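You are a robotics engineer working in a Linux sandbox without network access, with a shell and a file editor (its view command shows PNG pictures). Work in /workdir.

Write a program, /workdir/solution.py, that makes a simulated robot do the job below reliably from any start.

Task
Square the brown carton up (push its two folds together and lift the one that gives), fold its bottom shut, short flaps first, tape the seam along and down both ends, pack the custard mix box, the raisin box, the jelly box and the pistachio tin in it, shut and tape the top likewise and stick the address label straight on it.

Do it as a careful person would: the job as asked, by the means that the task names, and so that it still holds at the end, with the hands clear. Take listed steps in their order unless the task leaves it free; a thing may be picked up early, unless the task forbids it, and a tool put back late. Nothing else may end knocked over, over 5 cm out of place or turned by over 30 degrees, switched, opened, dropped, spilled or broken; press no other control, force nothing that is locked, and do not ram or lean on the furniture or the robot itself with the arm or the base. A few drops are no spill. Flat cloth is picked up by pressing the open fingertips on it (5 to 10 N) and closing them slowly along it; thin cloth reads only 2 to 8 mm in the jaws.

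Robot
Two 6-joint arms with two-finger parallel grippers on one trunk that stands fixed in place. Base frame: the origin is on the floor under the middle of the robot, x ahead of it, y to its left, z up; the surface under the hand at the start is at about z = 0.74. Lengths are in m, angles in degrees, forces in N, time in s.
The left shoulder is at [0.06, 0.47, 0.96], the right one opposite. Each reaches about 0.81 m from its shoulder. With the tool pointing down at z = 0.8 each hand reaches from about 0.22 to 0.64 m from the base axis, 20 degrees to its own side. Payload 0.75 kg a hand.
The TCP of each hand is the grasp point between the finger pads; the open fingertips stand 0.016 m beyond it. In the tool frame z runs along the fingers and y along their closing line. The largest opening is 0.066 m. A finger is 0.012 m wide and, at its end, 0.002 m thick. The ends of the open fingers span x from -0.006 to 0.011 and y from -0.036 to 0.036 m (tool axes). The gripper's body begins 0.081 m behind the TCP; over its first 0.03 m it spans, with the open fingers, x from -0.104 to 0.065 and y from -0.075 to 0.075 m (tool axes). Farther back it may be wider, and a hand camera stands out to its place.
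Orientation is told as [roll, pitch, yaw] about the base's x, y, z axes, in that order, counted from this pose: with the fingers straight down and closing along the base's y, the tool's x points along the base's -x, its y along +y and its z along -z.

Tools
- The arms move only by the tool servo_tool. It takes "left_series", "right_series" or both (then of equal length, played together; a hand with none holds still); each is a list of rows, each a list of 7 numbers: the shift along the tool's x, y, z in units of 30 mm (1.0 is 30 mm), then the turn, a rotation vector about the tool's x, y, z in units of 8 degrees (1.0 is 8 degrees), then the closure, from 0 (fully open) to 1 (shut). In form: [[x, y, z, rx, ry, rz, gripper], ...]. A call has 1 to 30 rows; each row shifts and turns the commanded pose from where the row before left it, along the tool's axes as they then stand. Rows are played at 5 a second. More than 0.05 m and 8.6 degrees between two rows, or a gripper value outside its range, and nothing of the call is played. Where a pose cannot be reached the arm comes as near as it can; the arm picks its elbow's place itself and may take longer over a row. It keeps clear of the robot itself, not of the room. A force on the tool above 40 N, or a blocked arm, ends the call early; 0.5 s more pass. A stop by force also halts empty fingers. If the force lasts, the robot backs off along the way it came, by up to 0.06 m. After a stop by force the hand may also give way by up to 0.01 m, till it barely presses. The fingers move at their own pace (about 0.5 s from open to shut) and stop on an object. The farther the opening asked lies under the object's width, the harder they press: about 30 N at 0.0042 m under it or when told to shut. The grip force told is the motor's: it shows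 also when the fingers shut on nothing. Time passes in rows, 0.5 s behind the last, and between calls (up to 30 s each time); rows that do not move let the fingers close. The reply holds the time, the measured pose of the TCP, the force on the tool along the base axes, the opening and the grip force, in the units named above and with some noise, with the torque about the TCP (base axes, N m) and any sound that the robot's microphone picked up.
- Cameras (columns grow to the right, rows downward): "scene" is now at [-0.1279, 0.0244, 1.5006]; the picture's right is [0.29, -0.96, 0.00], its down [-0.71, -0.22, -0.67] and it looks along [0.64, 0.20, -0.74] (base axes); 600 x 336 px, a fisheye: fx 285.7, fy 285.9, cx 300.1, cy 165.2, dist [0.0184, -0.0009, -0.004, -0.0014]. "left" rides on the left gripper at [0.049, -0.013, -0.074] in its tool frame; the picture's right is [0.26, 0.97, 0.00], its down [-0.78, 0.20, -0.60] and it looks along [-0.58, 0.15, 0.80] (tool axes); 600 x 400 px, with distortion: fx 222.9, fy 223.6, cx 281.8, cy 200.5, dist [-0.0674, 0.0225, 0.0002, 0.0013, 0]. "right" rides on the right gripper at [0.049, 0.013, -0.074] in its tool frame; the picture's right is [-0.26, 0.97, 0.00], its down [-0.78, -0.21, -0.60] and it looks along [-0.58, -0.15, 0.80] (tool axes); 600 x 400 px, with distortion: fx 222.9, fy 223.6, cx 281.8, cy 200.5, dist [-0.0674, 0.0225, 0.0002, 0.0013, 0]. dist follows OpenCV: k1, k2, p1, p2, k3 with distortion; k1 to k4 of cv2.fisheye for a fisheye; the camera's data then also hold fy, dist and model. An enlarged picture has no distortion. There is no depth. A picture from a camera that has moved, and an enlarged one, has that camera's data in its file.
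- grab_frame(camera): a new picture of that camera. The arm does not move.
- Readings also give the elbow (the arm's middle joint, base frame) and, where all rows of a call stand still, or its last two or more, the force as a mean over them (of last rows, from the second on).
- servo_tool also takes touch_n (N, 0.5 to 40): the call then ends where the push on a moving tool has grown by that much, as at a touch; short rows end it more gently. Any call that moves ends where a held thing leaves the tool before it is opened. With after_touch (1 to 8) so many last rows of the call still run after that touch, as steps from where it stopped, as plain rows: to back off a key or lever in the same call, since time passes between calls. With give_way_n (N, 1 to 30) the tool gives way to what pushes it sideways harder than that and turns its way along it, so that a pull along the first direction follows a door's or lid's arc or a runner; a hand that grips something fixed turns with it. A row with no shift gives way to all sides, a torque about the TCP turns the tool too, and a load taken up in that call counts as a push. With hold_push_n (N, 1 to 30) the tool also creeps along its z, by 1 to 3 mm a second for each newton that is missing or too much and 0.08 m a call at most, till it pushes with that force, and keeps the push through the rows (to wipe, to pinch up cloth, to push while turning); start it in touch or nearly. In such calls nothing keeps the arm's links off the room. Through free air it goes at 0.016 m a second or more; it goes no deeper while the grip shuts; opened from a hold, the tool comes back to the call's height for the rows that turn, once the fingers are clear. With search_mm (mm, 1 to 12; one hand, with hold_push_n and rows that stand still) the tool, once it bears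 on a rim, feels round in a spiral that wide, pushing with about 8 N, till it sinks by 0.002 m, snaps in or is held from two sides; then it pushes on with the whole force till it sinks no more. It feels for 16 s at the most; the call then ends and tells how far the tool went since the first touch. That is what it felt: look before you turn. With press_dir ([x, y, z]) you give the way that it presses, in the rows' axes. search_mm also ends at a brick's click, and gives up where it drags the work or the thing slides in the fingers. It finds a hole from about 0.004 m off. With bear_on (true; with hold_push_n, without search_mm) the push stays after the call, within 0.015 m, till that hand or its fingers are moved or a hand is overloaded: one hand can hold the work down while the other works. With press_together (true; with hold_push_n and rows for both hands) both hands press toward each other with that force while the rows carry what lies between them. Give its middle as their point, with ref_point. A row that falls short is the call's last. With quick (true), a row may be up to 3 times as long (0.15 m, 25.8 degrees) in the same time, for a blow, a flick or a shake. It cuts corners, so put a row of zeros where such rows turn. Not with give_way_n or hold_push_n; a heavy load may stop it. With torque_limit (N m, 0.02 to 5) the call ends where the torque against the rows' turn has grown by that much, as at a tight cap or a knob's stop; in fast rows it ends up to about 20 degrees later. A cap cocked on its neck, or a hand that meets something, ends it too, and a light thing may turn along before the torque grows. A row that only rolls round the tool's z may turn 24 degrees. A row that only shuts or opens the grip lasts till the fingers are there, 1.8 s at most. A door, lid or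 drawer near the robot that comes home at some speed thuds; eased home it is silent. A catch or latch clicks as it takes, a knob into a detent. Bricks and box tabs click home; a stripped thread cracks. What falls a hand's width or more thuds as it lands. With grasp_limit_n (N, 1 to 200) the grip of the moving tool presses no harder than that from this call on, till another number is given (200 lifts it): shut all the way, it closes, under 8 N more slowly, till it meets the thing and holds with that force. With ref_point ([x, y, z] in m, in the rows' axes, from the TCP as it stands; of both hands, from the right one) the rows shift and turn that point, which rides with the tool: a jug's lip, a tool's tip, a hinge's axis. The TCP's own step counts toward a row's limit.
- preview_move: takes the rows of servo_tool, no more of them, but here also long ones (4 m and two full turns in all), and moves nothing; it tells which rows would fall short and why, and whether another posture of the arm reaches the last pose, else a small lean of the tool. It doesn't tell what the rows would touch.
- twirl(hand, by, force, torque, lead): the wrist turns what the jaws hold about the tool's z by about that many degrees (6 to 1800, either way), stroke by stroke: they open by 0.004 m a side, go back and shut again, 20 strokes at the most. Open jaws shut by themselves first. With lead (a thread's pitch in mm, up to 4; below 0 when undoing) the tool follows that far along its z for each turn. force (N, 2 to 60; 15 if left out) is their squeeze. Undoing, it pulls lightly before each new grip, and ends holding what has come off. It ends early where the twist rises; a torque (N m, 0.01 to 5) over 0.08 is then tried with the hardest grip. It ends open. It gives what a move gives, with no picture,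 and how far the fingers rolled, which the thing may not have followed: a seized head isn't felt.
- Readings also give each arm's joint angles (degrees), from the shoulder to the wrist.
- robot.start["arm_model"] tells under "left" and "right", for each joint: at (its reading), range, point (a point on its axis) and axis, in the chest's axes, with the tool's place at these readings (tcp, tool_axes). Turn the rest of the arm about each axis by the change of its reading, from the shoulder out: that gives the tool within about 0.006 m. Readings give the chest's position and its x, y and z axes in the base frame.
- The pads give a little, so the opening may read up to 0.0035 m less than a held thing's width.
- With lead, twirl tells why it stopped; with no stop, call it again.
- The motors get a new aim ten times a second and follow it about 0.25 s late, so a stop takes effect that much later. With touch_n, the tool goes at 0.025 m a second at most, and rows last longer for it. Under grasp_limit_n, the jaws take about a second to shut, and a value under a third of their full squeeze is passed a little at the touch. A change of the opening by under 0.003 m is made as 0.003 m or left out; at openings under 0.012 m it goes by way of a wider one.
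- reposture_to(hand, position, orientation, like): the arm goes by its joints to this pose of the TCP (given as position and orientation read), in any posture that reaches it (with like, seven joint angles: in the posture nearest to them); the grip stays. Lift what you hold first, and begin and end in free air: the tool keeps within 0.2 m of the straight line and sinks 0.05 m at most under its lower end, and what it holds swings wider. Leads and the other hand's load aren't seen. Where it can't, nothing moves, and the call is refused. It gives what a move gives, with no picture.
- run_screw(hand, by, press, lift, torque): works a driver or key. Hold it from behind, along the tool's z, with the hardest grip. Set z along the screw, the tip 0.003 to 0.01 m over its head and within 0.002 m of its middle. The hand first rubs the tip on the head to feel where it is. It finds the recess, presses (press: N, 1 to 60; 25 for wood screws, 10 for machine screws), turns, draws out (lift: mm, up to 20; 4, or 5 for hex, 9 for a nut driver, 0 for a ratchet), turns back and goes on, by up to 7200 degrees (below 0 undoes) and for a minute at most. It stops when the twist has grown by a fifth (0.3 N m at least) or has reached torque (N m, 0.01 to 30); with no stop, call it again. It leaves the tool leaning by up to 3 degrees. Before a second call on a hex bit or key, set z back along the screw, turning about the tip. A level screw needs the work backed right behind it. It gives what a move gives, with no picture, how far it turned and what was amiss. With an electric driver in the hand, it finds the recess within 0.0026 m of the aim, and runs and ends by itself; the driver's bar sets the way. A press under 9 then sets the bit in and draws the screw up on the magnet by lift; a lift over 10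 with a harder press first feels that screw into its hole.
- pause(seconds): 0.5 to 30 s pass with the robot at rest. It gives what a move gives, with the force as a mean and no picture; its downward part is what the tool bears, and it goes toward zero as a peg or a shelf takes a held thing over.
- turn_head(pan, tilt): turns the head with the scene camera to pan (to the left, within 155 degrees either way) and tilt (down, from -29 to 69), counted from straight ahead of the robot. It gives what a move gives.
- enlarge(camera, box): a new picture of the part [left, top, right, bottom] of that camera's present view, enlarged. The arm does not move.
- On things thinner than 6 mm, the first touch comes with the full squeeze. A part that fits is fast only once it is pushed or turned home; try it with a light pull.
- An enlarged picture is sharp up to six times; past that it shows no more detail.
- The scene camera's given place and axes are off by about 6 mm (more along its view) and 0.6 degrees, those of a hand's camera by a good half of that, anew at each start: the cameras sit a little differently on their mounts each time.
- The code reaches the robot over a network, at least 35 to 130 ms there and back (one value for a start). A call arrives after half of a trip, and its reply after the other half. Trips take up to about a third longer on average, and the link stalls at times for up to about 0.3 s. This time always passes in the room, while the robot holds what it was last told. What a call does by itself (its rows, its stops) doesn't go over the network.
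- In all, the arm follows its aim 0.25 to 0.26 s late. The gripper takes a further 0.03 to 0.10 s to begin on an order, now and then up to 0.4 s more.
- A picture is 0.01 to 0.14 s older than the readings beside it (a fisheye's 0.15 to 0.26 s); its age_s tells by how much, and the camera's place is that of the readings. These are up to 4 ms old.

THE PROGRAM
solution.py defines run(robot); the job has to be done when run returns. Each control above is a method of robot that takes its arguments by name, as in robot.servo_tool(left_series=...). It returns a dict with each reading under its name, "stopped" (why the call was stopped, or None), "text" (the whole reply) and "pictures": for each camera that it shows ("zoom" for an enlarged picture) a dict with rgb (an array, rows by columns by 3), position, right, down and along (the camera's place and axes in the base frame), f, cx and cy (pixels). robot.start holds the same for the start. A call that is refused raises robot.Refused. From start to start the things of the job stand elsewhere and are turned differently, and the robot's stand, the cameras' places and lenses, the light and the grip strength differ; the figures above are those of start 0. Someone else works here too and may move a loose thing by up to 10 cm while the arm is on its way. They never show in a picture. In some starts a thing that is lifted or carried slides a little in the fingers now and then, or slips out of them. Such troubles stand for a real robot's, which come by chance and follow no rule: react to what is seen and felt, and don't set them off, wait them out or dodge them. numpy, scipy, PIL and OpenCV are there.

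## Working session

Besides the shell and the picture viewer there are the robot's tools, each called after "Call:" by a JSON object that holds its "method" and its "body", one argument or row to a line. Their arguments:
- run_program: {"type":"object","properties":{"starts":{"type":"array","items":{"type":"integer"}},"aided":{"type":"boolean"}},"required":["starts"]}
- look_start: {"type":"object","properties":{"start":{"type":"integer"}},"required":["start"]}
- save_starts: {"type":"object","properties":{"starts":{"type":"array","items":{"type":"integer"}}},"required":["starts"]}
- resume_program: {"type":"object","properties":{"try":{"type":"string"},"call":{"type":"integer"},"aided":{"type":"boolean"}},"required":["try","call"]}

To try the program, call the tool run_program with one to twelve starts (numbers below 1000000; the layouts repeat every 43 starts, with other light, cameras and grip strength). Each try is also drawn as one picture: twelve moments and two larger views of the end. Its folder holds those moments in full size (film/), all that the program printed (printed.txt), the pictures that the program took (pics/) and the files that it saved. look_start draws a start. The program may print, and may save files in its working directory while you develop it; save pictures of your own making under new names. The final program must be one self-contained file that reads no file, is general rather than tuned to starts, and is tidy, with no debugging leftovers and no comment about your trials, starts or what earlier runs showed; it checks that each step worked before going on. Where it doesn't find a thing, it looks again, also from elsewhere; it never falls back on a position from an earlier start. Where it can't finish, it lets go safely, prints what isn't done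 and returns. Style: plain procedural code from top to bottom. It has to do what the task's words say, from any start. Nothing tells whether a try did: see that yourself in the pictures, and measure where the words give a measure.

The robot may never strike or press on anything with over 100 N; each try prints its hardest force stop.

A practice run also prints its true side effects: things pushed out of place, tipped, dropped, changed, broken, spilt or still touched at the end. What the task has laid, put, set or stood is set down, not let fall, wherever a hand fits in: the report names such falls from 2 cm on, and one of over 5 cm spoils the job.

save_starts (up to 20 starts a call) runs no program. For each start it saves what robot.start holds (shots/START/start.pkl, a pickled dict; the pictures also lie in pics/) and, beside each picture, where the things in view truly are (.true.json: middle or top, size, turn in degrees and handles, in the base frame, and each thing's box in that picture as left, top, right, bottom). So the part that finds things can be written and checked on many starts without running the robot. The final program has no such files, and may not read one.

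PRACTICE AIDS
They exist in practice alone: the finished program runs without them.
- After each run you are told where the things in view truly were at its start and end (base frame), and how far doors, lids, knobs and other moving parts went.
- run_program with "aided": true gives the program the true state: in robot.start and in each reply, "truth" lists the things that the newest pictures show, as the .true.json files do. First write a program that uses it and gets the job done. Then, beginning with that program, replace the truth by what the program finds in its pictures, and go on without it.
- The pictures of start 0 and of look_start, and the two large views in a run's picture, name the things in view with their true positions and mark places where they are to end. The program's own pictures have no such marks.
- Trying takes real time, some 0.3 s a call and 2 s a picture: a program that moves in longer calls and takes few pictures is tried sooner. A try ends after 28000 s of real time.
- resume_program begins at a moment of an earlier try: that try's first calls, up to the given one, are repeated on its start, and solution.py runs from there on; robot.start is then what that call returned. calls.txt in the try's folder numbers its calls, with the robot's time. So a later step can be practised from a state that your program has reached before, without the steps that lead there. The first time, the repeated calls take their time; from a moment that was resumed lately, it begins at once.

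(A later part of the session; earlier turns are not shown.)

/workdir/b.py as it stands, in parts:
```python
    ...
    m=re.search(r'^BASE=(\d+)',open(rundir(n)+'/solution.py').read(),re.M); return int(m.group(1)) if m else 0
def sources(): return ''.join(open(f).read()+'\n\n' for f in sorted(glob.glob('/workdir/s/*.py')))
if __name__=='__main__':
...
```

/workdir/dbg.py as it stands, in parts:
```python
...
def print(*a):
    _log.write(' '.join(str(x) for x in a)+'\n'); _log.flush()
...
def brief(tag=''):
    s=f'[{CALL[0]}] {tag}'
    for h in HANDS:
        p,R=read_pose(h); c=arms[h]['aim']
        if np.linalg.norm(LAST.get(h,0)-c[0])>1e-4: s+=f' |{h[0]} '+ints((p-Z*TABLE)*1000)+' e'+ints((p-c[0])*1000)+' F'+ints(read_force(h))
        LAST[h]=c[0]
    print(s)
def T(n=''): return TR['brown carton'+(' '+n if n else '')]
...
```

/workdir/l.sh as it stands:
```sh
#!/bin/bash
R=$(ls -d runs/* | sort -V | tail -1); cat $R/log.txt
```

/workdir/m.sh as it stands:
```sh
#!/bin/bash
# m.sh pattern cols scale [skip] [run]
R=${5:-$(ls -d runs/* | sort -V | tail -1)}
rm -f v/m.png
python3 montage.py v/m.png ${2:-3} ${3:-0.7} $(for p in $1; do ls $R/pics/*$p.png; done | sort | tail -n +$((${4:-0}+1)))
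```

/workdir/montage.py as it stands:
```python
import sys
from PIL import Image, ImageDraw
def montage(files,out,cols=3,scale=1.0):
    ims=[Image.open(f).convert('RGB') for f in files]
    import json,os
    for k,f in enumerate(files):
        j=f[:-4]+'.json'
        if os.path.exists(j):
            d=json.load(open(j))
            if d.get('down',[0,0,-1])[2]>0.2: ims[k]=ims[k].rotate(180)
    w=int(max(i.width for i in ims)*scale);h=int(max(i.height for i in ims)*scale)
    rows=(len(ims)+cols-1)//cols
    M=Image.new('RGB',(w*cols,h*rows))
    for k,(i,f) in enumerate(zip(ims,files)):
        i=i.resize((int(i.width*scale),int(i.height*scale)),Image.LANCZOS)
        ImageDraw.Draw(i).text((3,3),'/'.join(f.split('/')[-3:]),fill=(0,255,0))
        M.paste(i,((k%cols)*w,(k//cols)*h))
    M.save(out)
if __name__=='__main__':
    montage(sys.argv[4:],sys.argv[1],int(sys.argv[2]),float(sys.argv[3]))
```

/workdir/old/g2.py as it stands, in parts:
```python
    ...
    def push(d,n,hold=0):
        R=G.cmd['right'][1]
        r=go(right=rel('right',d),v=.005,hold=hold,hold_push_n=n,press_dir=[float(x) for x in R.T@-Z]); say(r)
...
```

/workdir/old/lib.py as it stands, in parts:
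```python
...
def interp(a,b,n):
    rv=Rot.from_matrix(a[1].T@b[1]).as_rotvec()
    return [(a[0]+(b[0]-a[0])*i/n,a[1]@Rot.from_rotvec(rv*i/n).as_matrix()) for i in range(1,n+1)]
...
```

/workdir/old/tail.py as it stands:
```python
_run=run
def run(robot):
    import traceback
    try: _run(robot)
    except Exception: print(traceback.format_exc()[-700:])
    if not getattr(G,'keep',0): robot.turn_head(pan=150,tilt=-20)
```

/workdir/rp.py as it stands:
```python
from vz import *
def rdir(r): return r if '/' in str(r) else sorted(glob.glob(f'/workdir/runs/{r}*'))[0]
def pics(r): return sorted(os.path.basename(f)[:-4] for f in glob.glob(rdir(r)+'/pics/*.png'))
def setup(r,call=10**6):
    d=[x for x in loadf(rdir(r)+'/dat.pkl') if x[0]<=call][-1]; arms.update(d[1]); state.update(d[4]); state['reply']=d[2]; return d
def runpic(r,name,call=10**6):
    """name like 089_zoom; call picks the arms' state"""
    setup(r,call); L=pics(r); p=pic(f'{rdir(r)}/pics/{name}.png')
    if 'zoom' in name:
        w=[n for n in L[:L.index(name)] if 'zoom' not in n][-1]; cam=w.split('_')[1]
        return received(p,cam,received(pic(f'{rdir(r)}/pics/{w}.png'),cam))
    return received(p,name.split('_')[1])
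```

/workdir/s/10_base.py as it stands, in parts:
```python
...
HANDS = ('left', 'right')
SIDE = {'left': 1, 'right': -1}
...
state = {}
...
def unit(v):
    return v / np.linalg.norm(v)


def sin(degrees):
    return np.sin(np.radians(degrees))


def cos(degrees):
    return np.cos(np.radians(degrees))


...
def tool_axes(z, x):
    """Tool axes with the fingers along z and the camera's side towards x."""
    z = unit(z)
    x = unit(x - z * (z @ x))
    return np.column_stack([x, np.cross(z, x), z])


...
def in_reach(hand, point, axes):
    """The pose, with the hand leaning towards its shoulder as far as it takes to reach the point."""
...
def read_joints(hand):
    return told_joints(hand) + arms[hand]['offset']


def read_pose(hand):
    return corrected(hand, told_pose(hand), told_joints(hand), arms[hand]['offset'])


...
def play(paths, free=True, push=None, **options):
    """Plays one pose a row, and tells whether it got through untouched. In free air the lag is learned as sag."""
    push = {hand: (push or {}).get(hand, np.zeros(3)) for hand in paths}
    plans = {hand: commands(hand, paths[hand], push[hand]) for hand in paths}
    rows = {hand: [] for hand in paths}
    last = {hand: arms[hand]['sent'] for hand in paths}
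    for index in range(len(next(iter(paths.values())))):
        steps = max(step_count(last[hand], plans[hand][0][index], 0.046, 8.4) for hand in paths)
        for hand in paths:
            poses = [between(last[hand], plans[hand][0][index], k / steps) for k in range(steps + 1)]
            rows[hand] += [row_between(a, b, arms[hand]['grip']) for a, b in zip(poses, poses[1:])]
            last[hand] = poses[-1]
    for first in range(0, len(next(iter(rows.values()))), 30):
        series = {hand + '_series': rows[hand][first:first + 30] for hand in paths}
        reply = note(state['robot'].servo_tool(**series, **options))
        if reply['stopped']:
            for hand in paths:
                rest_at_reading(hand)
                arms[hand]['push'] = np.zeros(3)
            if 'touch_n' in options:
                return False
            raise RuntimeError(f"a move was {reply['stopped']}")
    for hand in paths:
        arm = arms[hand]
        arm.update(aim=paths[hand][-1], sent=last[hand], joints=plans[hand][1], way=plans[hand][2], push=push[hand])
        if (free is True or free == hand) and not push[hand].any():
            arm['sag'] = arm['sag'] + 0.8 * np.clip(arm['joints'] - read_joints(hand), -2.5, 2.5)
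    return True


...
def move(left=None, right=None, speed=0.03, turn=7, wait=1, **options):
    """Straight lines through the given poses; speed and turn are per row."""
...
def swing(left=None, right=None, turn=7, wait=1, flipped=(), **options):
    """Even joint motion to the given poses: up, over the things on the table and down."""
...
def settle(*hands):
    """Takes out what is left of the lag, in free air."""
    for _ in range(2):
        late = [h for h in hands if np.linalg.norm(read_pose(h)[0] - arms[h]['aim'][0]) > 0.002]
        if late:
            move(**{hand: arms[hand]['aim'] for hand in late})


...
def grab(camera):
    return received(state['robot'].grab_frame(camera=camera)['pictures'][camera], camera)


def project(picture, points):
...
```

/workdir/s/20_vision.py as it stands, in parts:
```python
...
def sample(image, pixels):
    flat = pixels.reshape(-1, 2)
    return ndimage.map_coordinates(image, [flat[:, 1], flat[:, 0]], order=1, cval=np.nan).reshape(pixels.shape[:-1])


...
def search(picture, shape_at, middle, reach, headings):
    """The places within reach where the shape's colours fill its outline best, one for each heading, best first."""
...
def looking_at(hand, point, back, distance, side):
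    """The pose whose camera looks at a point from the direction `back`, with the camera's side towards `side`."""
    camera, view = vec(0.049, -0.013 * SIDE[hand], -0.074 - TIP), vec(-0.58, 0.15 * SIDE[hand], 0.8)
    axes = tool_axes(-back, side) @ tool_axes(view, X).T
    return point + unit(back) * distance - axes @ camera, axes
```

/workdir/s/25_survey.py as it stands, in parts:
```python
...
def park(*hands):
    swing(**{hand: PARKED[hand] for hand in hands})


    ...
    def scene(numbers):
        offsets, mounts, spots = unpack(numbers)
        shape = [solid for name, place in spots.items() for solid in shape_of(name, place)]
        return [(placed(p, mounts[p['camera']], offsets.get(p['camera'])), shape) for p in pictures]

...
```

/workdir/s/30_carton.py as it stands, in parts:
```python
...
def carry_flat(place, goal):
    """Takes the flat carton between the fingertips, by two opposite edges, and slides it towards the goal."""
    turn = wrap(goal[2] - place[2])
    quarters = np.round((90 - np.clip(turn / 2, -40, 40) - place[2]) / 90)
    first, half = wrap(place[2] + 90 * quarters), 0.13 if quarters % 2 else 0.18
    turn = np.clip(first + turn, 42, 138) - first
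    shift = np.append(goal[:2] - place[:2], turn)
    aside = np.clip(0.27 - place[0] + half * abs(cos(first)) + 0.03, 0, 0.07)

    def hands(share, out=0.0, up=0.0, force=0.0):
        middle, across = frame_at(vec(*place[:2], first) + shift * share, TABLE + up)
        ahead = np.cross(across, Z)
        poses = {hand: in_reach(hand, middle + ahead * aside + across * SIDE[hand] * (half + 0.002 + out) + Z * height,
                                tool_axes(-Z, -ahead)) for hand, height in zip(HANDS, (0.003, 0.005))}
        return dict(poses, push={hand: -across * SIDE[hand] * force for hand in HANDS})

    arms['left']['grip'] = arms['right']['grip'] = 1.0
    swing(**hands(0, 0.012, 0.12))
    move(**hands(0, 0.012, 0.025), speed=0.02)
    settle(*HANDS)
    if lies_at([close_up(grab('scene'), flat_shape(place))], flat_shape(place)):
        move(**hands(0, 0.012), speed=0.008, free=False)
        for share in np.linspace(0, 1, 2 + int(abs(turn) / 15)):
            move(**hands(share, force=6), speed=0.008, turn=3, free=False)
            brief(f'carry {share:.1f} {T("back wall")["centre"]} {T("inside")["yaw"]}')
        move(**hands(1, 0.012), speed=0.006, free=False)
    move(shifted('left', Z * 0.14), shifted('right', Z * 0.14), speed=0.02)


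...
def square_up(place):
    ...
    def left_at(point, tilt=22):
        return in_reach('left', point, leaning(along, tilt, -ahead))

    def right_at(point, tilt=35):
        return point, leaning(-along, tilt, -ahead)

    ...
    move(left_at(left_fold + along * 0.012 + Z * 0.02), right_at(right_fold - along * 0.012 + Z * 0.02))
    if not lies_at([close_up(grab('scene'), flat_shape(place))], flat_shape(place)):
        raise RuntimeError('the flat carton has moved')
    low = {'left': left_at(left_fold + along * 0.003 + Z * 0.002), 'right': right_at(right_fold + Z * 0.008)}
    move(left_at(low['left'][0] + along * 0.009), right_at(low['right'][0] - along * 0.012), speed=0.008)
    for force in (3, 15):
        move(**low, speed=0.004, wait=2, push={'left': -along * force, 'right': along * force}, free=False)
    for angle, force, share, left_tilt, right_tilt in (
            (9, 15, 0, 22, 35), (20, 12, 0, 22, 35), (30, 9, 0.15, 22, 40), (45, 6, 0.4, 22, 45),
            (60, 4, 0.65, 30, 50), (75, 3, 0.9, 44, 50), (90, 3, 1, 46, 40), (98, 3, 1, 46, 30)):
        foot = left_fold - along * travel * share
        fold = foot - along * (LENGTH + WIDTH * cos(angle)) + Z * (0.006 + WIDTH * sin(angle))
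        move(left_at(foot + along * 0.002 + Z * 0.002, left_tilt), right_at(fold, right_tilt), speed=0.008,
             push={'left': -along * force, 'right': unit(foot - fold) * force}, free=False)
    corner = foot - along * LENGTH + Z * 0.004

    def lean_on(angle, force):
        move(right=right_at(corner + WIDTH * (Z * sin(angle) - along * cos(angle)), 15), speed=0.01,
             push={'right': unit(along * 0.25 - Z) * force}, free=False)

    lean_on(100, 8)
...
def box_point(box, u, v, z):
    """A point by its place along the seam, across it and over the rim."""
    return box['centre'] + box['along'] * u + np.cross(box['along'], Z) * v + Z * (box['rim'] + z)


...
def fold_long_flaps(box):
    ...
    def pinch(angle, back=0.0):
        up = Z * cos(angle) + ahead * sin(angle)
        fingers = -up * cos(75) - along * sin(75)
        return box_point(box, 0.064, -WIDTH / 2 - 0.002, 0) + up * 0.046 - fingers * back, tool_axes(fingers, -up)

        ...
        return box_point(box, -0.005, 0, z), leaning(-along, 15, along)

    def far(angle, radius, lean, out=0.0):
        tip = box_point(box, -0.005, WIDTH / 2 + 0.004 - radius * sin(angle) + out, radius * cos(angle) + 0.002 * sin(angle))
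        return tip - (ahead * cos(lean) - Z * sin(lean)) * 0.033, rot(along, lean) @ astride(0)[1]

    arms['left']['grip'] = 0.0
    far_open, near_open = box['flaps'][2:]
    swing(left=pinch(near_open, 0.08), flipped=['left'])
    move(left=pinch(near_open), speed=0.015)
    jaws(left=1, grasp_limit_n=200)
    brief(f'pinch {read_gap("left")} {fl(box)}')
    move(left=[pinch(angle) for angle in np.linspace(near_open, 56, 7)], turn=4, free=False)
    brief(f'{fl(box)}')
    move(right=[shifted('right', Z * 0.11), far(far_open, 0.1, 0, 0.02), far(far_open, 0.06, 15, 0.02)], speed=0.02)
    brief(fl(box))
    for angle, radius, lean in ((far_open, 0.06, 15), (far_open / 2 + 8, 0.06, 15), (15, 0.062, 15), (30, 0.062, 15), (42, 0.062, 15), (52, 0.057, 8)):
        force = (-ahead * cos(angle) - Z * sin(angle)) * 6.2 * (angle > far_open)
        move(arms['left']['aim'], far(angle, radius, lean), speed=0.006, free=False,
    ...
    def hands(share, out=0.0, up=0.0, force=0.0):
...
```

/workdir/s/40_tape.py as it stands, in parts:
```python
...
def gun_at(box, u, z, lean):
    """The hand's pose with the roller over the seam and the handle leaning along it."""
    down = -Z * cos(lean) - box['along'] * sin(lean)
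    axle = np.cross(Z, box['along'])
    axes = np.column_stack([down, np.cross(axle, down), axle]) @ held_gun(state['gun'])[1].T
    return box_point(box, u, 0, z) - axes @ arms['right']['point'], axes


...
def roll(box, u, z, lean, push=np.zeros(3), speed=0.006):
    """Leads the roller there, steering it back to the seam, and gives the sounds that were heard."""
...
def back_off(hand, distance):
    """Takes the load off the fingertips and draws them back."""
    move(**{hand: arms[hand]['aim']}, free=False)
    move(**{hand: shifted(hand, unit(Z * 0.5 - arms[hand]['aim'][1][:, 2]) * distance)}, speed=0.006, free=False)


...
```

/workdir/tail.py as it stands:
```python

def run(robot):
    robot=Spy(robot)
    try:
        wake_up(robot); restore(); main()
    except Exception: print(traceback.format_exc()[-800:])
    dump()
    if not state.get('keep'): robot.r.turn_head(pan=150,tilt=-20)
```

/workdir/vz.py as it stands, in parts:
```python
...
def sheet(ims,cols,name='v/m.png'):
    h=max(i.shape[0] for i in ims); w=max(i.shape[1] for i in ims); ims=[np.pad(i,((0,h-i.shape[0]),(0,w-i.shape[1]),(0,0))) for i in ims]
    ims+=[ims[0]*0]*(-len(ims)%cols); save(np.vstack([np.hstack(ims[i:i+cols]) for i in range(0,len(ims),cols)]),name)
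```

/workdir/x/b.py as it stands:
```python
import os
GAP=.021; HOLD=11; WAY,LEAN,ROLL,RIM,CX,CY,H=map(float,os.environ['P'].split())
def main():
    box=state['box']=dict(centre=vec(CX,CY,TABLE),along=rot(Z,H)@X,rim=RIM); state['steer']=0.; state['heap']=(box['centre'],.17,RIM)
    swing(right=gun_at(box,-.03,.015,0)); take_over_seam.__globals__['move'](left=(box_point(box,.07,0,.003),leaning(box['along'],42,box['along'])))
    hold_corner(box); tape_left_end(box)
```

```bash
cd /workdir && cat > ed.py <<'E'
import glob
def rep(old,new,count=1):
    hits=[f for f in sorted(glob.glob('/workdir/s/*.py')) if old in open(f).read()]
    n=sum(open(f).read().count(old) for f in hits)
    assert n==count,(n,old)
    for f in hits:
        s=open(f).read(); open(f,'w').write(s.replace(old,new))
def fn(name,new):
    import re
    for f in sorted(glob.glob('/workdir/s/*.py')):
        s=open(f).read(); m=re.search(r'^def '+name+r'\(.*?(?=^\S|\Z)',s,re.S|re.M)
        if m:
            m=re.search(r'^def '+name+r'\([^\n]*\n(?:(?:[ \t][^\n]*)?\n)*',s,re.M)
            tail='\n\n' if m.end()<len(s) else ''
            open(f,'w').write(s[:m.start()]+(new.strip('\n')+'\n'+tail if new.strip() else '')+s[m.end():]); return
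    raise KeyError(name)
E
python3 - <<'E'
from ed import *
rep("""        if (free is True or free == hand) and not push[hand].any():
            arm['sag'] = arm['sag'] + 0.8 * np.clip(arm['joints'] - read_joints(hand), -2.5, 2.5)
""","""        lag = arm['joints'] - read_joints(hand)
        if free and not push[hand].any() and np.abs(lag).max() < 6:
            arm['sag'] = arm['sag'] + 0.8 * np.clip(lag, -2.5, 2.5)
""")
rep("""    swing(left=pinch(near_open, 0.08), flipped=['left'])
""","""    swing(left=pinch(near_open, 0.08), flipped=['left'])
    settle('left')
""")
rep("""        poses = {hand: in_reach(hand, middle + ahead * aside + across * SIDE[hand] * (half + 0.002 + out) + Z * height,
                                tool_axes(-Z, -ahead)) for hand, height in zip(HANDS, (0.003, 0.005))}
        return dict(poses, push={hand: -across * SIDE[hand] * force for hand in HANDS})
""","""        poses = {hand: in_reach(hand, middle + ahead * aside + across * SIDE[hand] * (half + 0.002 + out)
                                + Z * (0.002 if hand == at_thin_fold else 0.005), tool_axes(-Z, -ahead)) for hand in HANDS}
        return dict(poses, push={hand: -(across * SIDE[hand] + Z * 0.3 * (hand == at_thin_fold)) * force for hand in HANDS})
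""")
rep("""    aside = np.clip(0.27 - place[0]""","""    at_thin_fold = {0: 'left', 2: 'right'}.get(quarters % 4)
    aside = np.clip(0.27 - place[0]""")
rep("""            brief(f'carry {share:.1f} {T("back wall")["centre"]} {T("inside")["yaw"]}')
""","""            brief(f'carry {share:.1f} {T("back wall")["centre"]} {T("inside")["yaw"]}')
            if np.linalg.norm(read_pose('left')[0] - read_pose('right')[0]) < 2 * half - 0.008:
                break
""")
rep("move(**hands(1, 0.012), speed=0.006, free=False)","move(**hands(share, 0.012), speed=0.006, free=False)")
rep("""            (9, 15, 0, 22, 35), (20, 12, 0, 22, 35), (30, 9, 0.15, 22, 40), (45, 6, 0.4, 22, 45),
            (60, 4, 0.65, 30, 50), (75, 3, 0.9, 44, 50), (90, 3, 1, 46, 40), (98, 3, 1, 46, 30)):
        foot = left_fold - along * travel * share
""","""            (9, 15, 0, 22, 35), (20, 12, 0, 22, 35), (30, 9, 0, 22, 40), (45, 6, 0.1, 22, 45), (54, 4, 0.45, 24, 48),
            (62, 4, 0.75, 30, 50), (75, 3, 0.95, 44, 50), (90, 3, 1, 46, 40), (98, 3, 1, 46, 30)):
        foot = left_fold - along * travel * share
        rise = (Z * sin(angle) - along * cos(angle)) * np.interp(angle, (30, 55), (0, 0.008))
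""")
rep("left_at(foot + along * 0.002 + Z * 0.002, left_tilt), right_at(fold, right_tilt), speed=0.008,","left_at(foot + rise + along * 0.002 + Z * 0.002, left_tilt), right_at(fold, right_tilt), speed=0.008,")
E
cat > x/c.py <<'E'
def main():
    box=state['box']; along=box['along']; top=-0.012
    roll(box, 0.122, top, 59, -along * 9, 0.004); roll(box, 0.122, top - 0.028, 59, -along * 9, 0.004)
    for k,lean in enumerate((54,48,43,38,33,28)):
        if 'snap' in roll(box, 0.122, top - 0.03-0.003*k, lean, -along * 6, 0.004): break
    roll(box, 0.145, top - 0.03, 42)
    move(right=[gun_at(box, 0.16, 0.04, 25), gun_at(box, 0.1, 0.1, 0), gun_at(box, -0.2, 0.1, -10)], speed=0.02)
    print(state['heard'])
    back_off('left',.05); park('left')
    swing(left=looking_at('left',box_point(box,.105,0,-.03),unit(along+Z*.7),.2,Z),wait=3); grab('left')
E
./b.py k,c 078_start3 181
```

```text
resume 078_start3 181
```

Call:
{"method": "resume_program", "body": {
  "try": "078_start3",
  "call": 181,
  "aided": true
}}

```text
start 3: the program ran to its end; ended at 422 s after 15 calls; force stops 0; side effects: kit gun is still touched; picture: runs/079_start3/film.png
truly, at the start (base frame, m): brown carton middle [0.451, -0.134, 0.742], turned -98.0 degrees; custard mix box middle [0.338, 0.095, 0.771], turned -87.0 degrees; brown carton inside top [0.404, -0.127, 0.818], turned -98.0 degrees; raisin box middle [0.448, 0.09, 0.765], turned -87.0 degrees; jelly box middle [0.448, 0.21, 0.764], turned -3.0 degrees; pistachio tin middle [0.338, 0.22, 0.771], turned -90.0 degrees; address label middle [0.653, 0.081, 0.815], turned -124.0 degrees; goods board middle [0.398, 0.15, 0.745], turned -90.0 degrees; brown carton left bottom flap middle [0.369, -0.092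, 0.748], turned to 0.0 degrees (shut 90.0, open 0.0); brown carton front bottom flap middle [0.361, -0.121, 0.742], turned to 0.0 degrees (shut 90.0, open 0.0); brown carton left wall middle [0.455, -0.105, 0.748], turned to 2.0 degrees (shut 90.0, open 0.0); brown carton back bottom flap middle [0.339, -0.269, 0.751], turned to 0.0 degrees (shut 90.0, open 0.0); brown carton back wall middle [0.429, -0.283, 0.751], turned to 178.0 degrees (shut 90.0, open 0.0); brown carton left top flap middle [0.542, -0.117, 0.748], turned to 0.0 degrees (shut 90.0, open 0.0); brown carton front top flap middle [0.541, -0.148, 0.742], turned to 0.0 degrees (shut 90.0, open 0.0); brown carton back top flap middle [0.519, -0.296, 0.751], turned to 0.0 degrees (shut 90.0, open 0.0)
truly, at the end (base frame, m): brown carton middle [0.316, -0.251, 0.869], turned -59.0 degrees; brown carton inside top [0.382, -0.211, 0.916], turned -59.0 degrees; raisin box middle [0.448, 0.09, 0.765], turned -87.0 degrees; address label middle [0.653, 0.081, 0.815], turned -124.0 degrees; red tape gun middle [0.519, -0.445, 1.147], turned 122.0 degrees; brown carton left wall middle [0.326, -0.12, 0.869], turned to 89.9 degrees (shut 90.0, open 0.0); brown carton left bottom flap middle [0.346, -0.152, 0.918], turned to 90.0 degrees (shut 90.0, open 0.0); brown carton left top flap middle [0.326, -0.12, 0.782], turned to -0.0 degrees (shut 90.0, open 0.0); brown carton front bottom flap middle [0.349, -0.231, 0.922], turned to 90.2 degrees (shut 90.0, open 0.0); brown carton back bottom flap middle [0.415, -0.191, 0.922], turned to 90.3 degrees (shut 90.0, open 0.0); brown carton back wall middle [0.447, -0.171, 0.869], turned to 90.1 degrees (shut 90.0, open 0.0); goods board middle [0.398, 0.15, 0.745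], turned -90.0 degrees; label feeder middle [0.674, 0.067, 0.777], turned -124.0 degrees
truly, parts that move: brown carton left bottom flap turns from 90 (shut) to 0 (open) degrees: 0 at the start, 0 to 104.1 on the way, 90 at the end; brown carton front bottom flap turns from 90 (shut) to 0 (open) degrees: 0 at the start, -2.7 to 90.3 on the way, 90.2 at the end; brown carton left wall turns from 90 (shut) to 0 (open) degrees: 2 at the start, 2 to 134.9 on the way, 89.9 at the end; brown carton back bottom flap turns from 90 (shut) to 0 (open) degrees: 0 at the start, -10.4 to 90.3 on the way, 90.3 at the end; brown carton back wall turns from 90 (shut) to 0 (open) degrees: 178 at the start, 45.1 to 178 on the way, 90.1 at the end; brown carton left top flap turns from 90 (shut) to 0 (open) degrees: 0 at the start, 0 to 0 on the way, -0 at the end; brown carton front top flap turns from 90 (shut) to 0 (open) degrees: 0 at the start, -1.9 to 1.5 on the way, 0.4 at the end; brown carton back top flap turns from 90 (shut) to 0 (open) degrees: 0 at the start, -0.1 to 2.8 on the way, 0.5 at the end
```

```bash
cd /workdir && ./l.sh | cut -c1-150; ./m.sh _left 1 1.3 1
```

```text
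[1] 0.122 -0.012 rip 111,3,-13 L401,-131,934 true=122,0,-28 dR=-1,0,-5 c=382,-211
[2] 0.122 -0.04 rip 108,1,-35 L401,-131,934 true=121,-5,-51 dR=0,-1,-6 c=382,-211
[3] 0.122 -0.041999999999999996  107,-1,-41 L401,-131,934 true=120,-6,-56 dR=-1,0,-6 c=382,-211
[4] 0.122 -0.045  106,0,-44 L401,-131,934 true=120,-4,-58 dR=0,0,-6 c=382,-211
[5] 0.122 -0.047999999999999994 snap 106,-1,-45 L401,-131,934 true=121,-7,-59 dR=-1,0,-6 c=382,-211
[6] 0.145 -0.041999999999999996  150,-3,-43 L401,-131,934 true=167,-8,-56 dR=0,0,-6 c=382,-211
Traceback (most recent call last):
  File "/workdir/montage.py", line 20, in <module>
    montage(sys.argv[4:],sys.argv[1],int(sys.argv[2]),float(sys.argv[3]))
    ~~~~~~~^^^^^^^^^^^^^^^^^^^^^^^^^^^^^^^^^^^^^^^^^^^^^^^^^^^^^^^^^^^^^^
  File "/workdir/montage.py", line 11, in montage
    w=int(max(i.width for i in ims)*scale);h=int(max(i.height for i in ims)*scale)
          ~~~^^^^^^^^^^^^^^^^^^^^^^
ValueError: max() iterable argument is empty
```

```bash
cd /workdir && ls runs/079_start3/pics; python3 montage.py v/m.png 1 1.3 $(ls runs/079_start3/pics/*_left.png | tail -1)
```

```text
230_left.json
230_left.png
```

View /workdir/v/m.png

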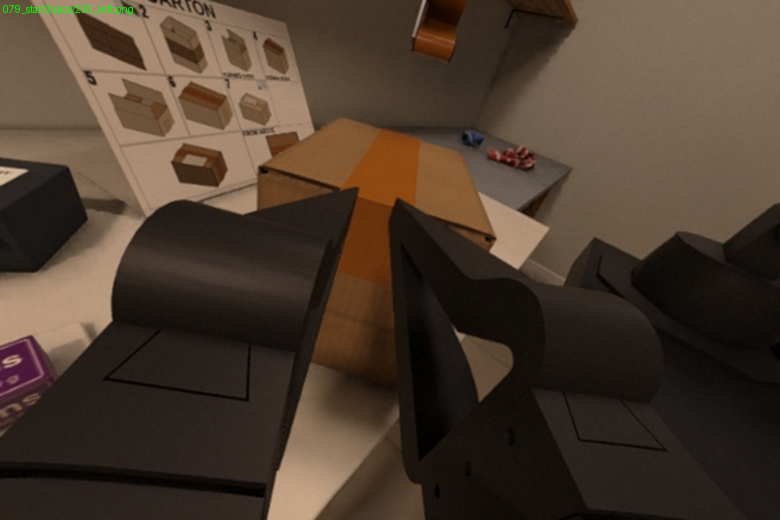

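```bash
cd /workdir && python3 - <<'E'
from rp import *
ims=[]
for r,c in (('078_start10',207),('076_start19',181)):
    calls=open(rdir(r)+'/log.txt').read()
    import re
    c=int(re.search(r'\[(\d+)\] sealed',calls).group(1))
    d=setup(r,c); box=state['box']
    L=[n for n in pics(r) if 'zoom' in n]
    nseen=int(re.search(r'seen (\d+) scene[^\n]*\n\[\d+\] sealed',calls).group(1))
    ref=np.array(Image.open(f'{rdir(r)}/seen_{nseen:02}.jpg')).astype(float)
    nm=min(L,key=lambda n:(lambda im:np.abs(im-ref).mean() if im.shape==ref.shape else 1e9)(np.array(Image.open(f'{rdir(r)}/pics/{n}.png').convert('RGB'))))
    p=runpic(r,nm,c); box=state['box']; ims.append(p['rgb']); print(r,nm)
    for tag,pts in (('top',[box_point(box,0,v,0.003) for v in np.arange(-.06,.061,.01)]),('left',[box_point(box,.108,v,-.02) for v in np.arange(-.06,.061,.01)]),('down',[box_point(box,.108,0,z) for z in np.arange(0,-.1,-.008)])):
        px=project(p,np.array(pts))
        print(tag,'sat',np.round(sample(p['saturation'],px),2)); print(tag,'hue',np.round(sample(p['hue'],px)))
sheet(ims,2)
E
```

```text
078_start10 239_zoom
top sat [0.42 0.43 0.43 0.42 1.18 1.18 1.21 1.19 1.19 0.45 0.43 0.44 0.44]
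top hue [68. 69. 69. 68. 73. 73. 73. 73. 72. 68. 68. 68. 68.]
left sat [0.49 0.48 0.48 0.48 0.78 0.83 0.87 0.92 0.96 0.5  0.49 0.49 0.49]
left hue [66. 67. 67. 66. 66. 67. 68. 68. 69. 66. 66. 66. 67.]
down sat [0.94 0.87 0.88 0.85 0.85 0.84 0.82 0.77 0.5  0.5  0.49 0.48 0.47]
down hue [68. 68. 68. 67. 67. 68. 67. 67. 66. 67. 67. 67. 67.]
076_start19 214_zoom
top sat [0.4  0.4  0.41 0.4  1.15 1.15 1.14 1.16 1.2  0.42 0.42 0.43 0.42]
top hue [69. 68. 68. 68. 73. 73. 73. 73. 74. 68. 68. 69. 69.]
left sat [0.45 0.43 0.45 0.45 0.82 0.85 0.87 0.88 0.92 0.45 0.44 0.47 0.47]
left hue [66. 65. 66. 65. 67. 67. 68. 67. 68. 65. 65. 66. 67.]
down sat [0.93 0.86 0.85 0.9  0.88 0.85 0.84 0.53 0.47 0.45 0.47 0.46 0.46]
down hue [68. 68. 67. 68. 67. 67. 66. 66. 66. 66. 66. 66. 66.]
```

View /workdir/v/m.png

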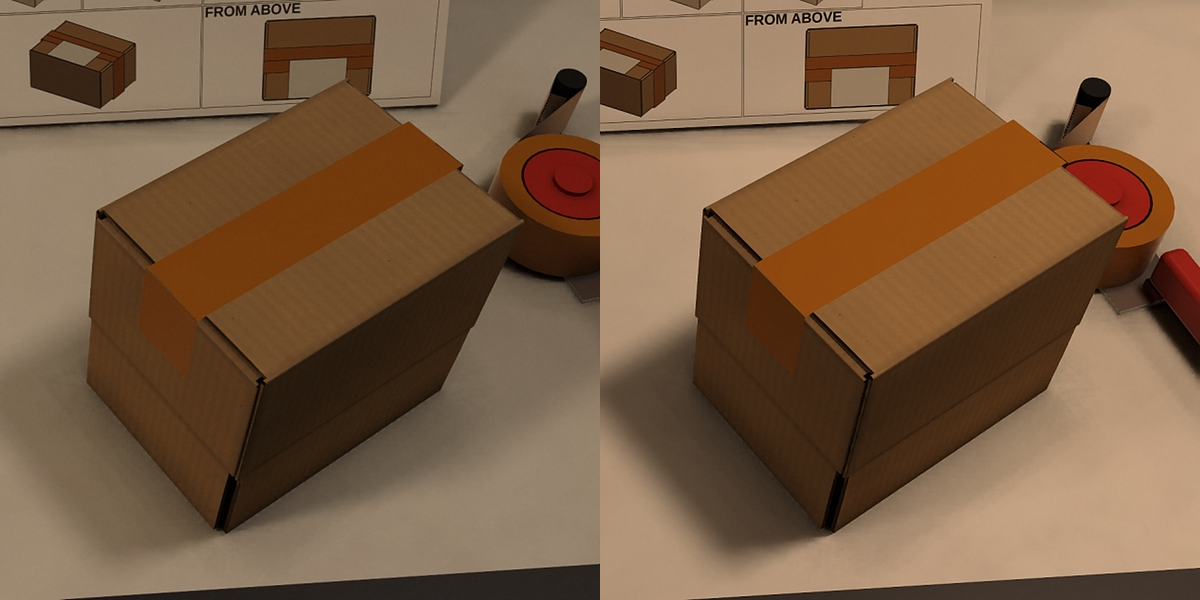

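```bash
cd /workdir && grep -h ' seen ' runs/076_start19/log.txt runs/078_start10/log.txt | awk '{print $4,$(NF-1),$NF}' | tr '\n' ';'; grep -h -E 'near|take |over ' runs/076_start19/log.txt runs/078_start10/log.txt | cut -c1-90 | head -50; cat dry.py
```

```text
scene 0.99 81;scene 0.77 30;scene 1.00 65;scene 0.96 51;scene 0.50 152;scene 0.75 76;scene 0.87 176;scene 0.84 213;scene 0.78 121;right 0.75 78;scene 0.62 113;right 0.62 113;scene 0.77 137;scene 0.83 106;scene 0.81 171;scene 0.91 201;scene 0.87 171;left 0.73 61;right 0.91 62;scene 0.88 173;left 0.88 28;right 0.82 23;right 0.81 13;right 0.81 22;scene 0.89 176;left 1.00 71;right 0.98 58;scene 0.87 174;left 0.80 52;right 1.00 44;scene 0.88 175;scene 0.89 97;right 0.81 95;scene 0.60 116;right 0.60 116;scene 0.83 124;scene 1.00 76;scene 0.82 122;scene 0.97 60;scene 1.00 83;scene 1.00 80;scene 0.88 29;scene 1.00 67;scene 1.00 44;scene 0.61 168;scene 0.70 90;scene 0.77 214;scene 0.76 214;scene 0.84 228;scene 0.86 242;scene 0.77 125;right 0.81 86;scene 0.57 89;right 0.57 89;scene 0.79 162;scene 0.80 133;scene 0.90 212;scene 0.87 212;scene 0.87 200;left 0.81 72;right 1.00 57;scene 0.87 200;left 0.74 26;right 0.89 25;scene 0.87 201;left 1.00 74;left 0.51 28;left 1.00 79;left 1.00 73;right 0.98 42;scene 0.87 200;left 0.86 57;right 1.00 43;scene 0.88 202;scene 0.77 103;right 0.88 111;scene 0.23 37;right 0.23 37;gun the hand');gun the hand;[242] take custard mix box 0.0513 |l 289,198,35 e0,3,-1 F0,0,6 |r 296,-636,255 e-4,4,-5 F2
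[245] near True |l 291,-33,36 e1,2,-2 F0,-1,0
[256] take custard mix box 0.0514 |l 298,300,214 e-2,0,4 F1,-1,0 |r 296,-33,27 e1,-2,-1 F0
[261] near True |r 398,-254,47 e1,2,1 F0,0,0
[272] take pistachio tin 0.054 |l 289,320,36 e1,0,-1 F1,0,2 |r 300,-635,254 e0,5,-6 F2,-1,
[277] near True |l 291,-35,45 e1,0,6 F1,-1,1
[288] take pistachio tin 0.0009 |l 297,300,213 e-3,0,3 F1,0,0 |r 286,-38,23 e-1,-2,-1 F-1,
[297] take pistachio tin 0.0541 |r 384,-14,21 e-1,-1,-3 F0,1,4
[303] near True |r 345,-177,49 e-1,3,2 F1,1,2
[314] take jelly box 0.0493 |l 396,310,22 e-3,0,0 F-1,1,4 |r 301,-635,255 e1,5,-5 F3,-2,-1
[319] near True |l 290,-35,27 e0,0,3 F0,0,0
[330] take jelly box 0.0494 |l 299,300,212 e-1,0,2 F1,0,-1 |r 293,-36,14 e-2,-1,-1 F-1,-2,
[334] near True |r 399,-254,79 e2,3,5 F0,1,0
[345] take raisin box 0.0453 |l 399,193,24 e1,3,-1 F-1,0,4 |r 298,-637,253 e-2,3,-7 F3,-1,
[348] near True |l 292,-34,27 e2,1,1 F0,-1,1
[360] take raisin box 0.0453 |l 299,302,211 e-1,2,1 F1,-1,-1 |r 292,-36,16 e-2,-2,-1 F0,-3
[364] near True |r 345,-180,79 e0,1,2 F0,0,1
[268] take custard mix box 0.0512 |l 289,149,36 e0,2,0 F0,0,6 |r 294,-636,255 e-6,4,-5 F2,
[273] over 0.0512 |l 289,-35,82 e-1,0,-4 F3,-6,-4
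[274] near True |l 291,-35,43 e1,0,5 F0,0,1
[286] take custard mix box 0.0512 |l 300,299,216 e0,-1,6 F2,-1,0 |r 296,-36,30 e0,-1,1 F1,
[290] over 0.0512 |r 396,-260,246 e-1,-1,0 F-4,-3,-2
[292] near True |r 396,-256,46 e0,3,0 F0,0,0
[304] take pistachio tin 0.0542 |l 290,272,34 e0,1,0 F0,0,5 |r 296,-638,253 e-4,2,-7 F1,-1
[309] over 0.0542 |l 291,-33,84 e1,2,-3 F1,-2,-3
[310] near True |l 292,-36,45 e2,-1,6 F0,-2,1
[322] take pistachio tin 0.0539 |l 300,299,216 e0,-1,6 F1,-1,-1 |r 289,-35,25 e0,0,1 F0,-1
[327] over 0.0539 |r 344,-184,247 e0,-1,0 F-4,-3,-2
[329] near True |r 345,-181,48 e0,2,1 F0,0,1
[351] take jelly box 0.0493 |l 324,290,22 e-1,2,-1 F0,-1,4 |r 293,-637,253 e-7,3,-7 F2,-1,
[356] over 0.0493 |l 291,-36,74 e1,-1,2 F-2,3,-2
[357] near True |l 289,-34,23 e-1,1,-1 F1,-1,1
[369] take jelly box 0.0493 |l 300,299,216 e0,-1,6 F2,-2,0 |r 294,-37,16 e1,-1,0 F0,-1,5
[373] over 0.0493 |r 397,-259,232 e1,0,0 F-4,-3,-3
[374] near True |r 396,-255,76 e-1,4,2 F0,0,1
[386] take raisin box 0.045 |l 398,142,25 e-1,1,-1 F-2,2,4 |r 294,-638,254 e-6,2,-6 F2,-2,
[390] over 0.045 |l 291,-33,74 e1,2,0 F-3,6,0
[391] near True |l 291,-35,27 e1,0,1 F1,-1,0
[403] take raisin box 0.0453 |l 300,298,216 e0,-2,6 F1,-2,1 |r 294,-37,15 e0,-2,-3 F0,-2,3
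[408] over 0.0453 |r 345,-185,235 e1,-2,1 F0,0,-3
[409] near True |r 342,-178,79 e-3,5,2 F1,1,2
"""dry.py [truthRUN N]: run solution.py on an ideal robot from /tmp/from.pkl or start 19"""
import sys,os,pickle,builtins,traceback,json,glob,numpy as np
import b as B
if os.path.exists('/tmp/from.pkl'): d=pickle.load(open('/tmp/from.pkl','rb')); st,tr=d[2],dict(d[3]); sent={h:d[1][h]['sent'] for h in d[1]}
else:
    st=pickle.load(open('/workdir/shots/19/start.pkl','rb')); tr={t['name']:t for t in json.load(open('/workdir/shots/19/pics/000_scene.true.json'))['things']}; sent=None
if len(sys.argv)>2: tr.update([x for x in B.load(sys.argv[1]) if x[0]<=int(sys.argv[2])][-1][3])
src=open('/workdir/solution.py').read().replace("open('log.txt','w')","open('/tmp/dry.log','w')").replace("open('dat.pkl','wb')","open('/dev/null','wb')")
L={'DRY':1}; exec(src,L); globals().update({k:L[k] for k in 'vec solve chain Rotation HANDS rot X Y Z DOWN TIP'.split()})
L['JOINT_LAG']*=0
BOX={'rail':((-.022,-.075,-.141),(.022,.075,-.097)),'mount':((-.106,-.025,-.166),(0,.025,-.097)),'cam':((0,-.012,-.116),(.066,.012,-.086)),'motor':((-.03,-.03,-.246),(.03,.03,-.141)),'fing':((-.02,-.04,-.097),(.02,.04,-.056))}
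GR={n:np.stack(np.meshgrid(*[np.linspace(x,y,max(2,int((y-x)/.02)+1)) for x,y in zip(a,b)]),-1).reshape(-1,3) for n,(a,b) in BOX.items()}
A=np.radians(np.arange(0,360,20)); GUN=np.array([(x,y,z) for z in(-.029,0,.029) for x,y in [(-.105+.055*np.cos(a),.058+.055*np.sin(a)) for a in A]+[(.012*np.cos(a),.012*np.sin(a)) for a in A[::3]]+[(-x,.033+d) for x in np.arange(.16,.3,.02) for d in(-.012,.012)]+[(-x,-.012+x*.19) for x in np.arange(.02,.16,.02)]])
GR['tip']=np.array([(0,0,-z) for z in(0,.02,.04)])
def cloud(h,q):
    (p,R),_,pt=chain(h,q); P=[];N=[]
    for n,g in GR.items():
        g=g+(vec(0,-.013 if h=='left' else .013,0) if n=='cam' else 0); P.append(p+g@R.T); N+=[n]*len(g)
    for k in np.linspace(0,1,8):
        for o in np.vstack([np.eye(3),-np.eye(3)])*.03: P.append([pt[2]+(pt[3]-pt[2])*k+o]); N.append('arm')
    if h=='right' and L['arms'][h]['point'].any():
        m,A=L['held_gun'](L['state']['gun']); g=m+(GUN+L['ROLLER'])@A.T; P.append(p+g@R.T); N+=['gun']*len(g)
    return np.vstack(P),N
class Mock:
    Refused=KeyError
    def __init__(s):
        s.r=dict(st); s.r['truth']=list(tr.values()); s.r['stopped']=None; s.r['text']=''; s.r['heard']='rip snap'; s.start=dict(s.r); s.n=0
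        s.q={h:np.delete(st[h+'_joint angles'],2) for h in HANDS}
        s.P={h:(vec(*st[h+'_position']),Rotation.from_euler('xyz',st[h+'_orientation'],degrees=True).as_matrix()@DOWN) for h in HANDS}
        if sent: s.P={h:(p-R[:,2]*TIP,R) for h,(p,R) in sent.items()}
    def out(s):
        s.n+=1
        for h in HANDS:
            s.r[h+'_position']=list(s.P[h][0]); s.r[h+'_orientation']=list(Rotation.from_matrix(s.P[h][1]@DOWN).as_euler('xyz',degrees=True)); s.r[h+'_joint angles']=list(np.insert(s.q[h],2,0)); s.r[h+'_force']=[0,0,0]
            s.r[h+'_finger_gap']=L.get('GAP',.004) if L['arms'][h]['grip']>.9 else .066
        pic=dict(rgb=np.zeros((336,600,3),np.uint8),position=vec(-.13,0,1.5),right=-Y,down=vec(-.8,0,-.6),along=vec(.6,0,-.8),f=285,cx=300,cy=165)
        return {**s.r,'pictures':{k:pic for k in('scene','left','right','zoom')}}
    def servo_tool(s,left_series=None,right_series=None,**kw):
        S={h:x for h,x in(('left',left_series),('right',right_series)) if x}; gap=(9,);low={h:(9,) for h in HANDS}; w={h:999 for h in HANDS}; jump=0; plat=''; near=(9,)
        for i in range(len(next(iter(S.values())))):
            for h,x in S.items():
                r=x[i]; p,R=s.P[h]; assert np.linalg.norm(r[:3])*.03<=.05 and np.linalg.norm(r[3:6])*8<=8.6,r
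                p,R=s.P[h]=(p+R@vec(*r[:3])*.03,R@Rotation.from_rotvec(np.radians(vec(*r[3:6])*8)).as_matrix()); q=solve(h,(p+R[:,2]*TIP,R),s.q[h]); jump=max(jump,np.abs(q-s.q[h]).max()); s.q[h]=q; w[h]=min(w[h],abs(q[4]))
            C={h:cloud(h,s.q[h]) for h in HANDS}
            D=np.linalg.norm(C['left'][0][:,None]-C['right'][0][None],axis=2); a,b=np.unravel_index(D.argmin(),D.shape)
            gap=min(gap,(round(D[a,b],3),C['left'][1][a],C['right'][1][b]))
            for h in S:
                k=C[h][0][:,2].argmin(); low[h]=min(low[h],(round(C[h][0][k,2]-.74,3),C[h][1][k]))
                bx=L['state'].get('box')
                if bx:
                    o=C[h][0]-bx['centre']; dd=np.maximum.reduce([abs(o@bx['along'])-.11,abs(o@np.cross(bx['along'],Z))-.078,o[:,2]-bx['rim']-.004]); dd[[n in('tip','fing') for n in C[h][1]]]=9; k=dd.argmin(); near=min(near,(round(dd[k],3),h,C[h][1][k]))
                if not(h=='right' and 'gun' in C[h][1]):
                    o=C[h][0]; m=(abs(o[:,1]+.45)<.08)&(abs(o[:,0]-.47)<.16)&(o[:,2]<.81)
                    if m.any(): plat+=' ONGUN' if 'ONGUN' not in plat else ''
                if ((C[h][0][:,0]<.195)&(C[h][0][:,2]<.845)).any(): plat=f' PLATFORM {h}'
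        m=plat
        if near[0]<(-.024 if near[-1]=='gun' else .012): m+=f' BOX{near}'
        if gap[0]<.025: m+=f' GAP{gap}'
        for h in S:
            if low[h][0]<(.03 if low[h][1] not in('tip','fing') else 0): m+=f' LOW {h}{low[h]}'
            if w[h]<12: m+=f' SING {h} {w[h]:.0f}'
        if jump>15: m+=f' JUMP {jump:.0f}'
        if m or V: builtins.print(s.n+1,{h[0]:' '.join(str(int(x)) for x in s.q[h]) for h in S},m.replace('np.float64',''))
        return s.out()
    def __getattr__(s,n): return lambda **k: s.out()
def _sight(camera,shape_at,guess,*a): return np.array(guess,float)
L.update(shot=lambda *a:None,sight=_sight,lies_at=lambda *a:True,measure_gun=lambda:None,gun_note=lambda t:None,grab=lambda c:None,enlarge=lambda *a:None,brief=lambda t='':builtins.print('   -',t[:30]) if V else None)
V=os.environ.get('V')
try:
    L['wake_up'](L['Spy'](Mock())); L['restore'](); L['main'](); print('dry ok')
except Exception: print(traceback.format_exc()[-500:])
```

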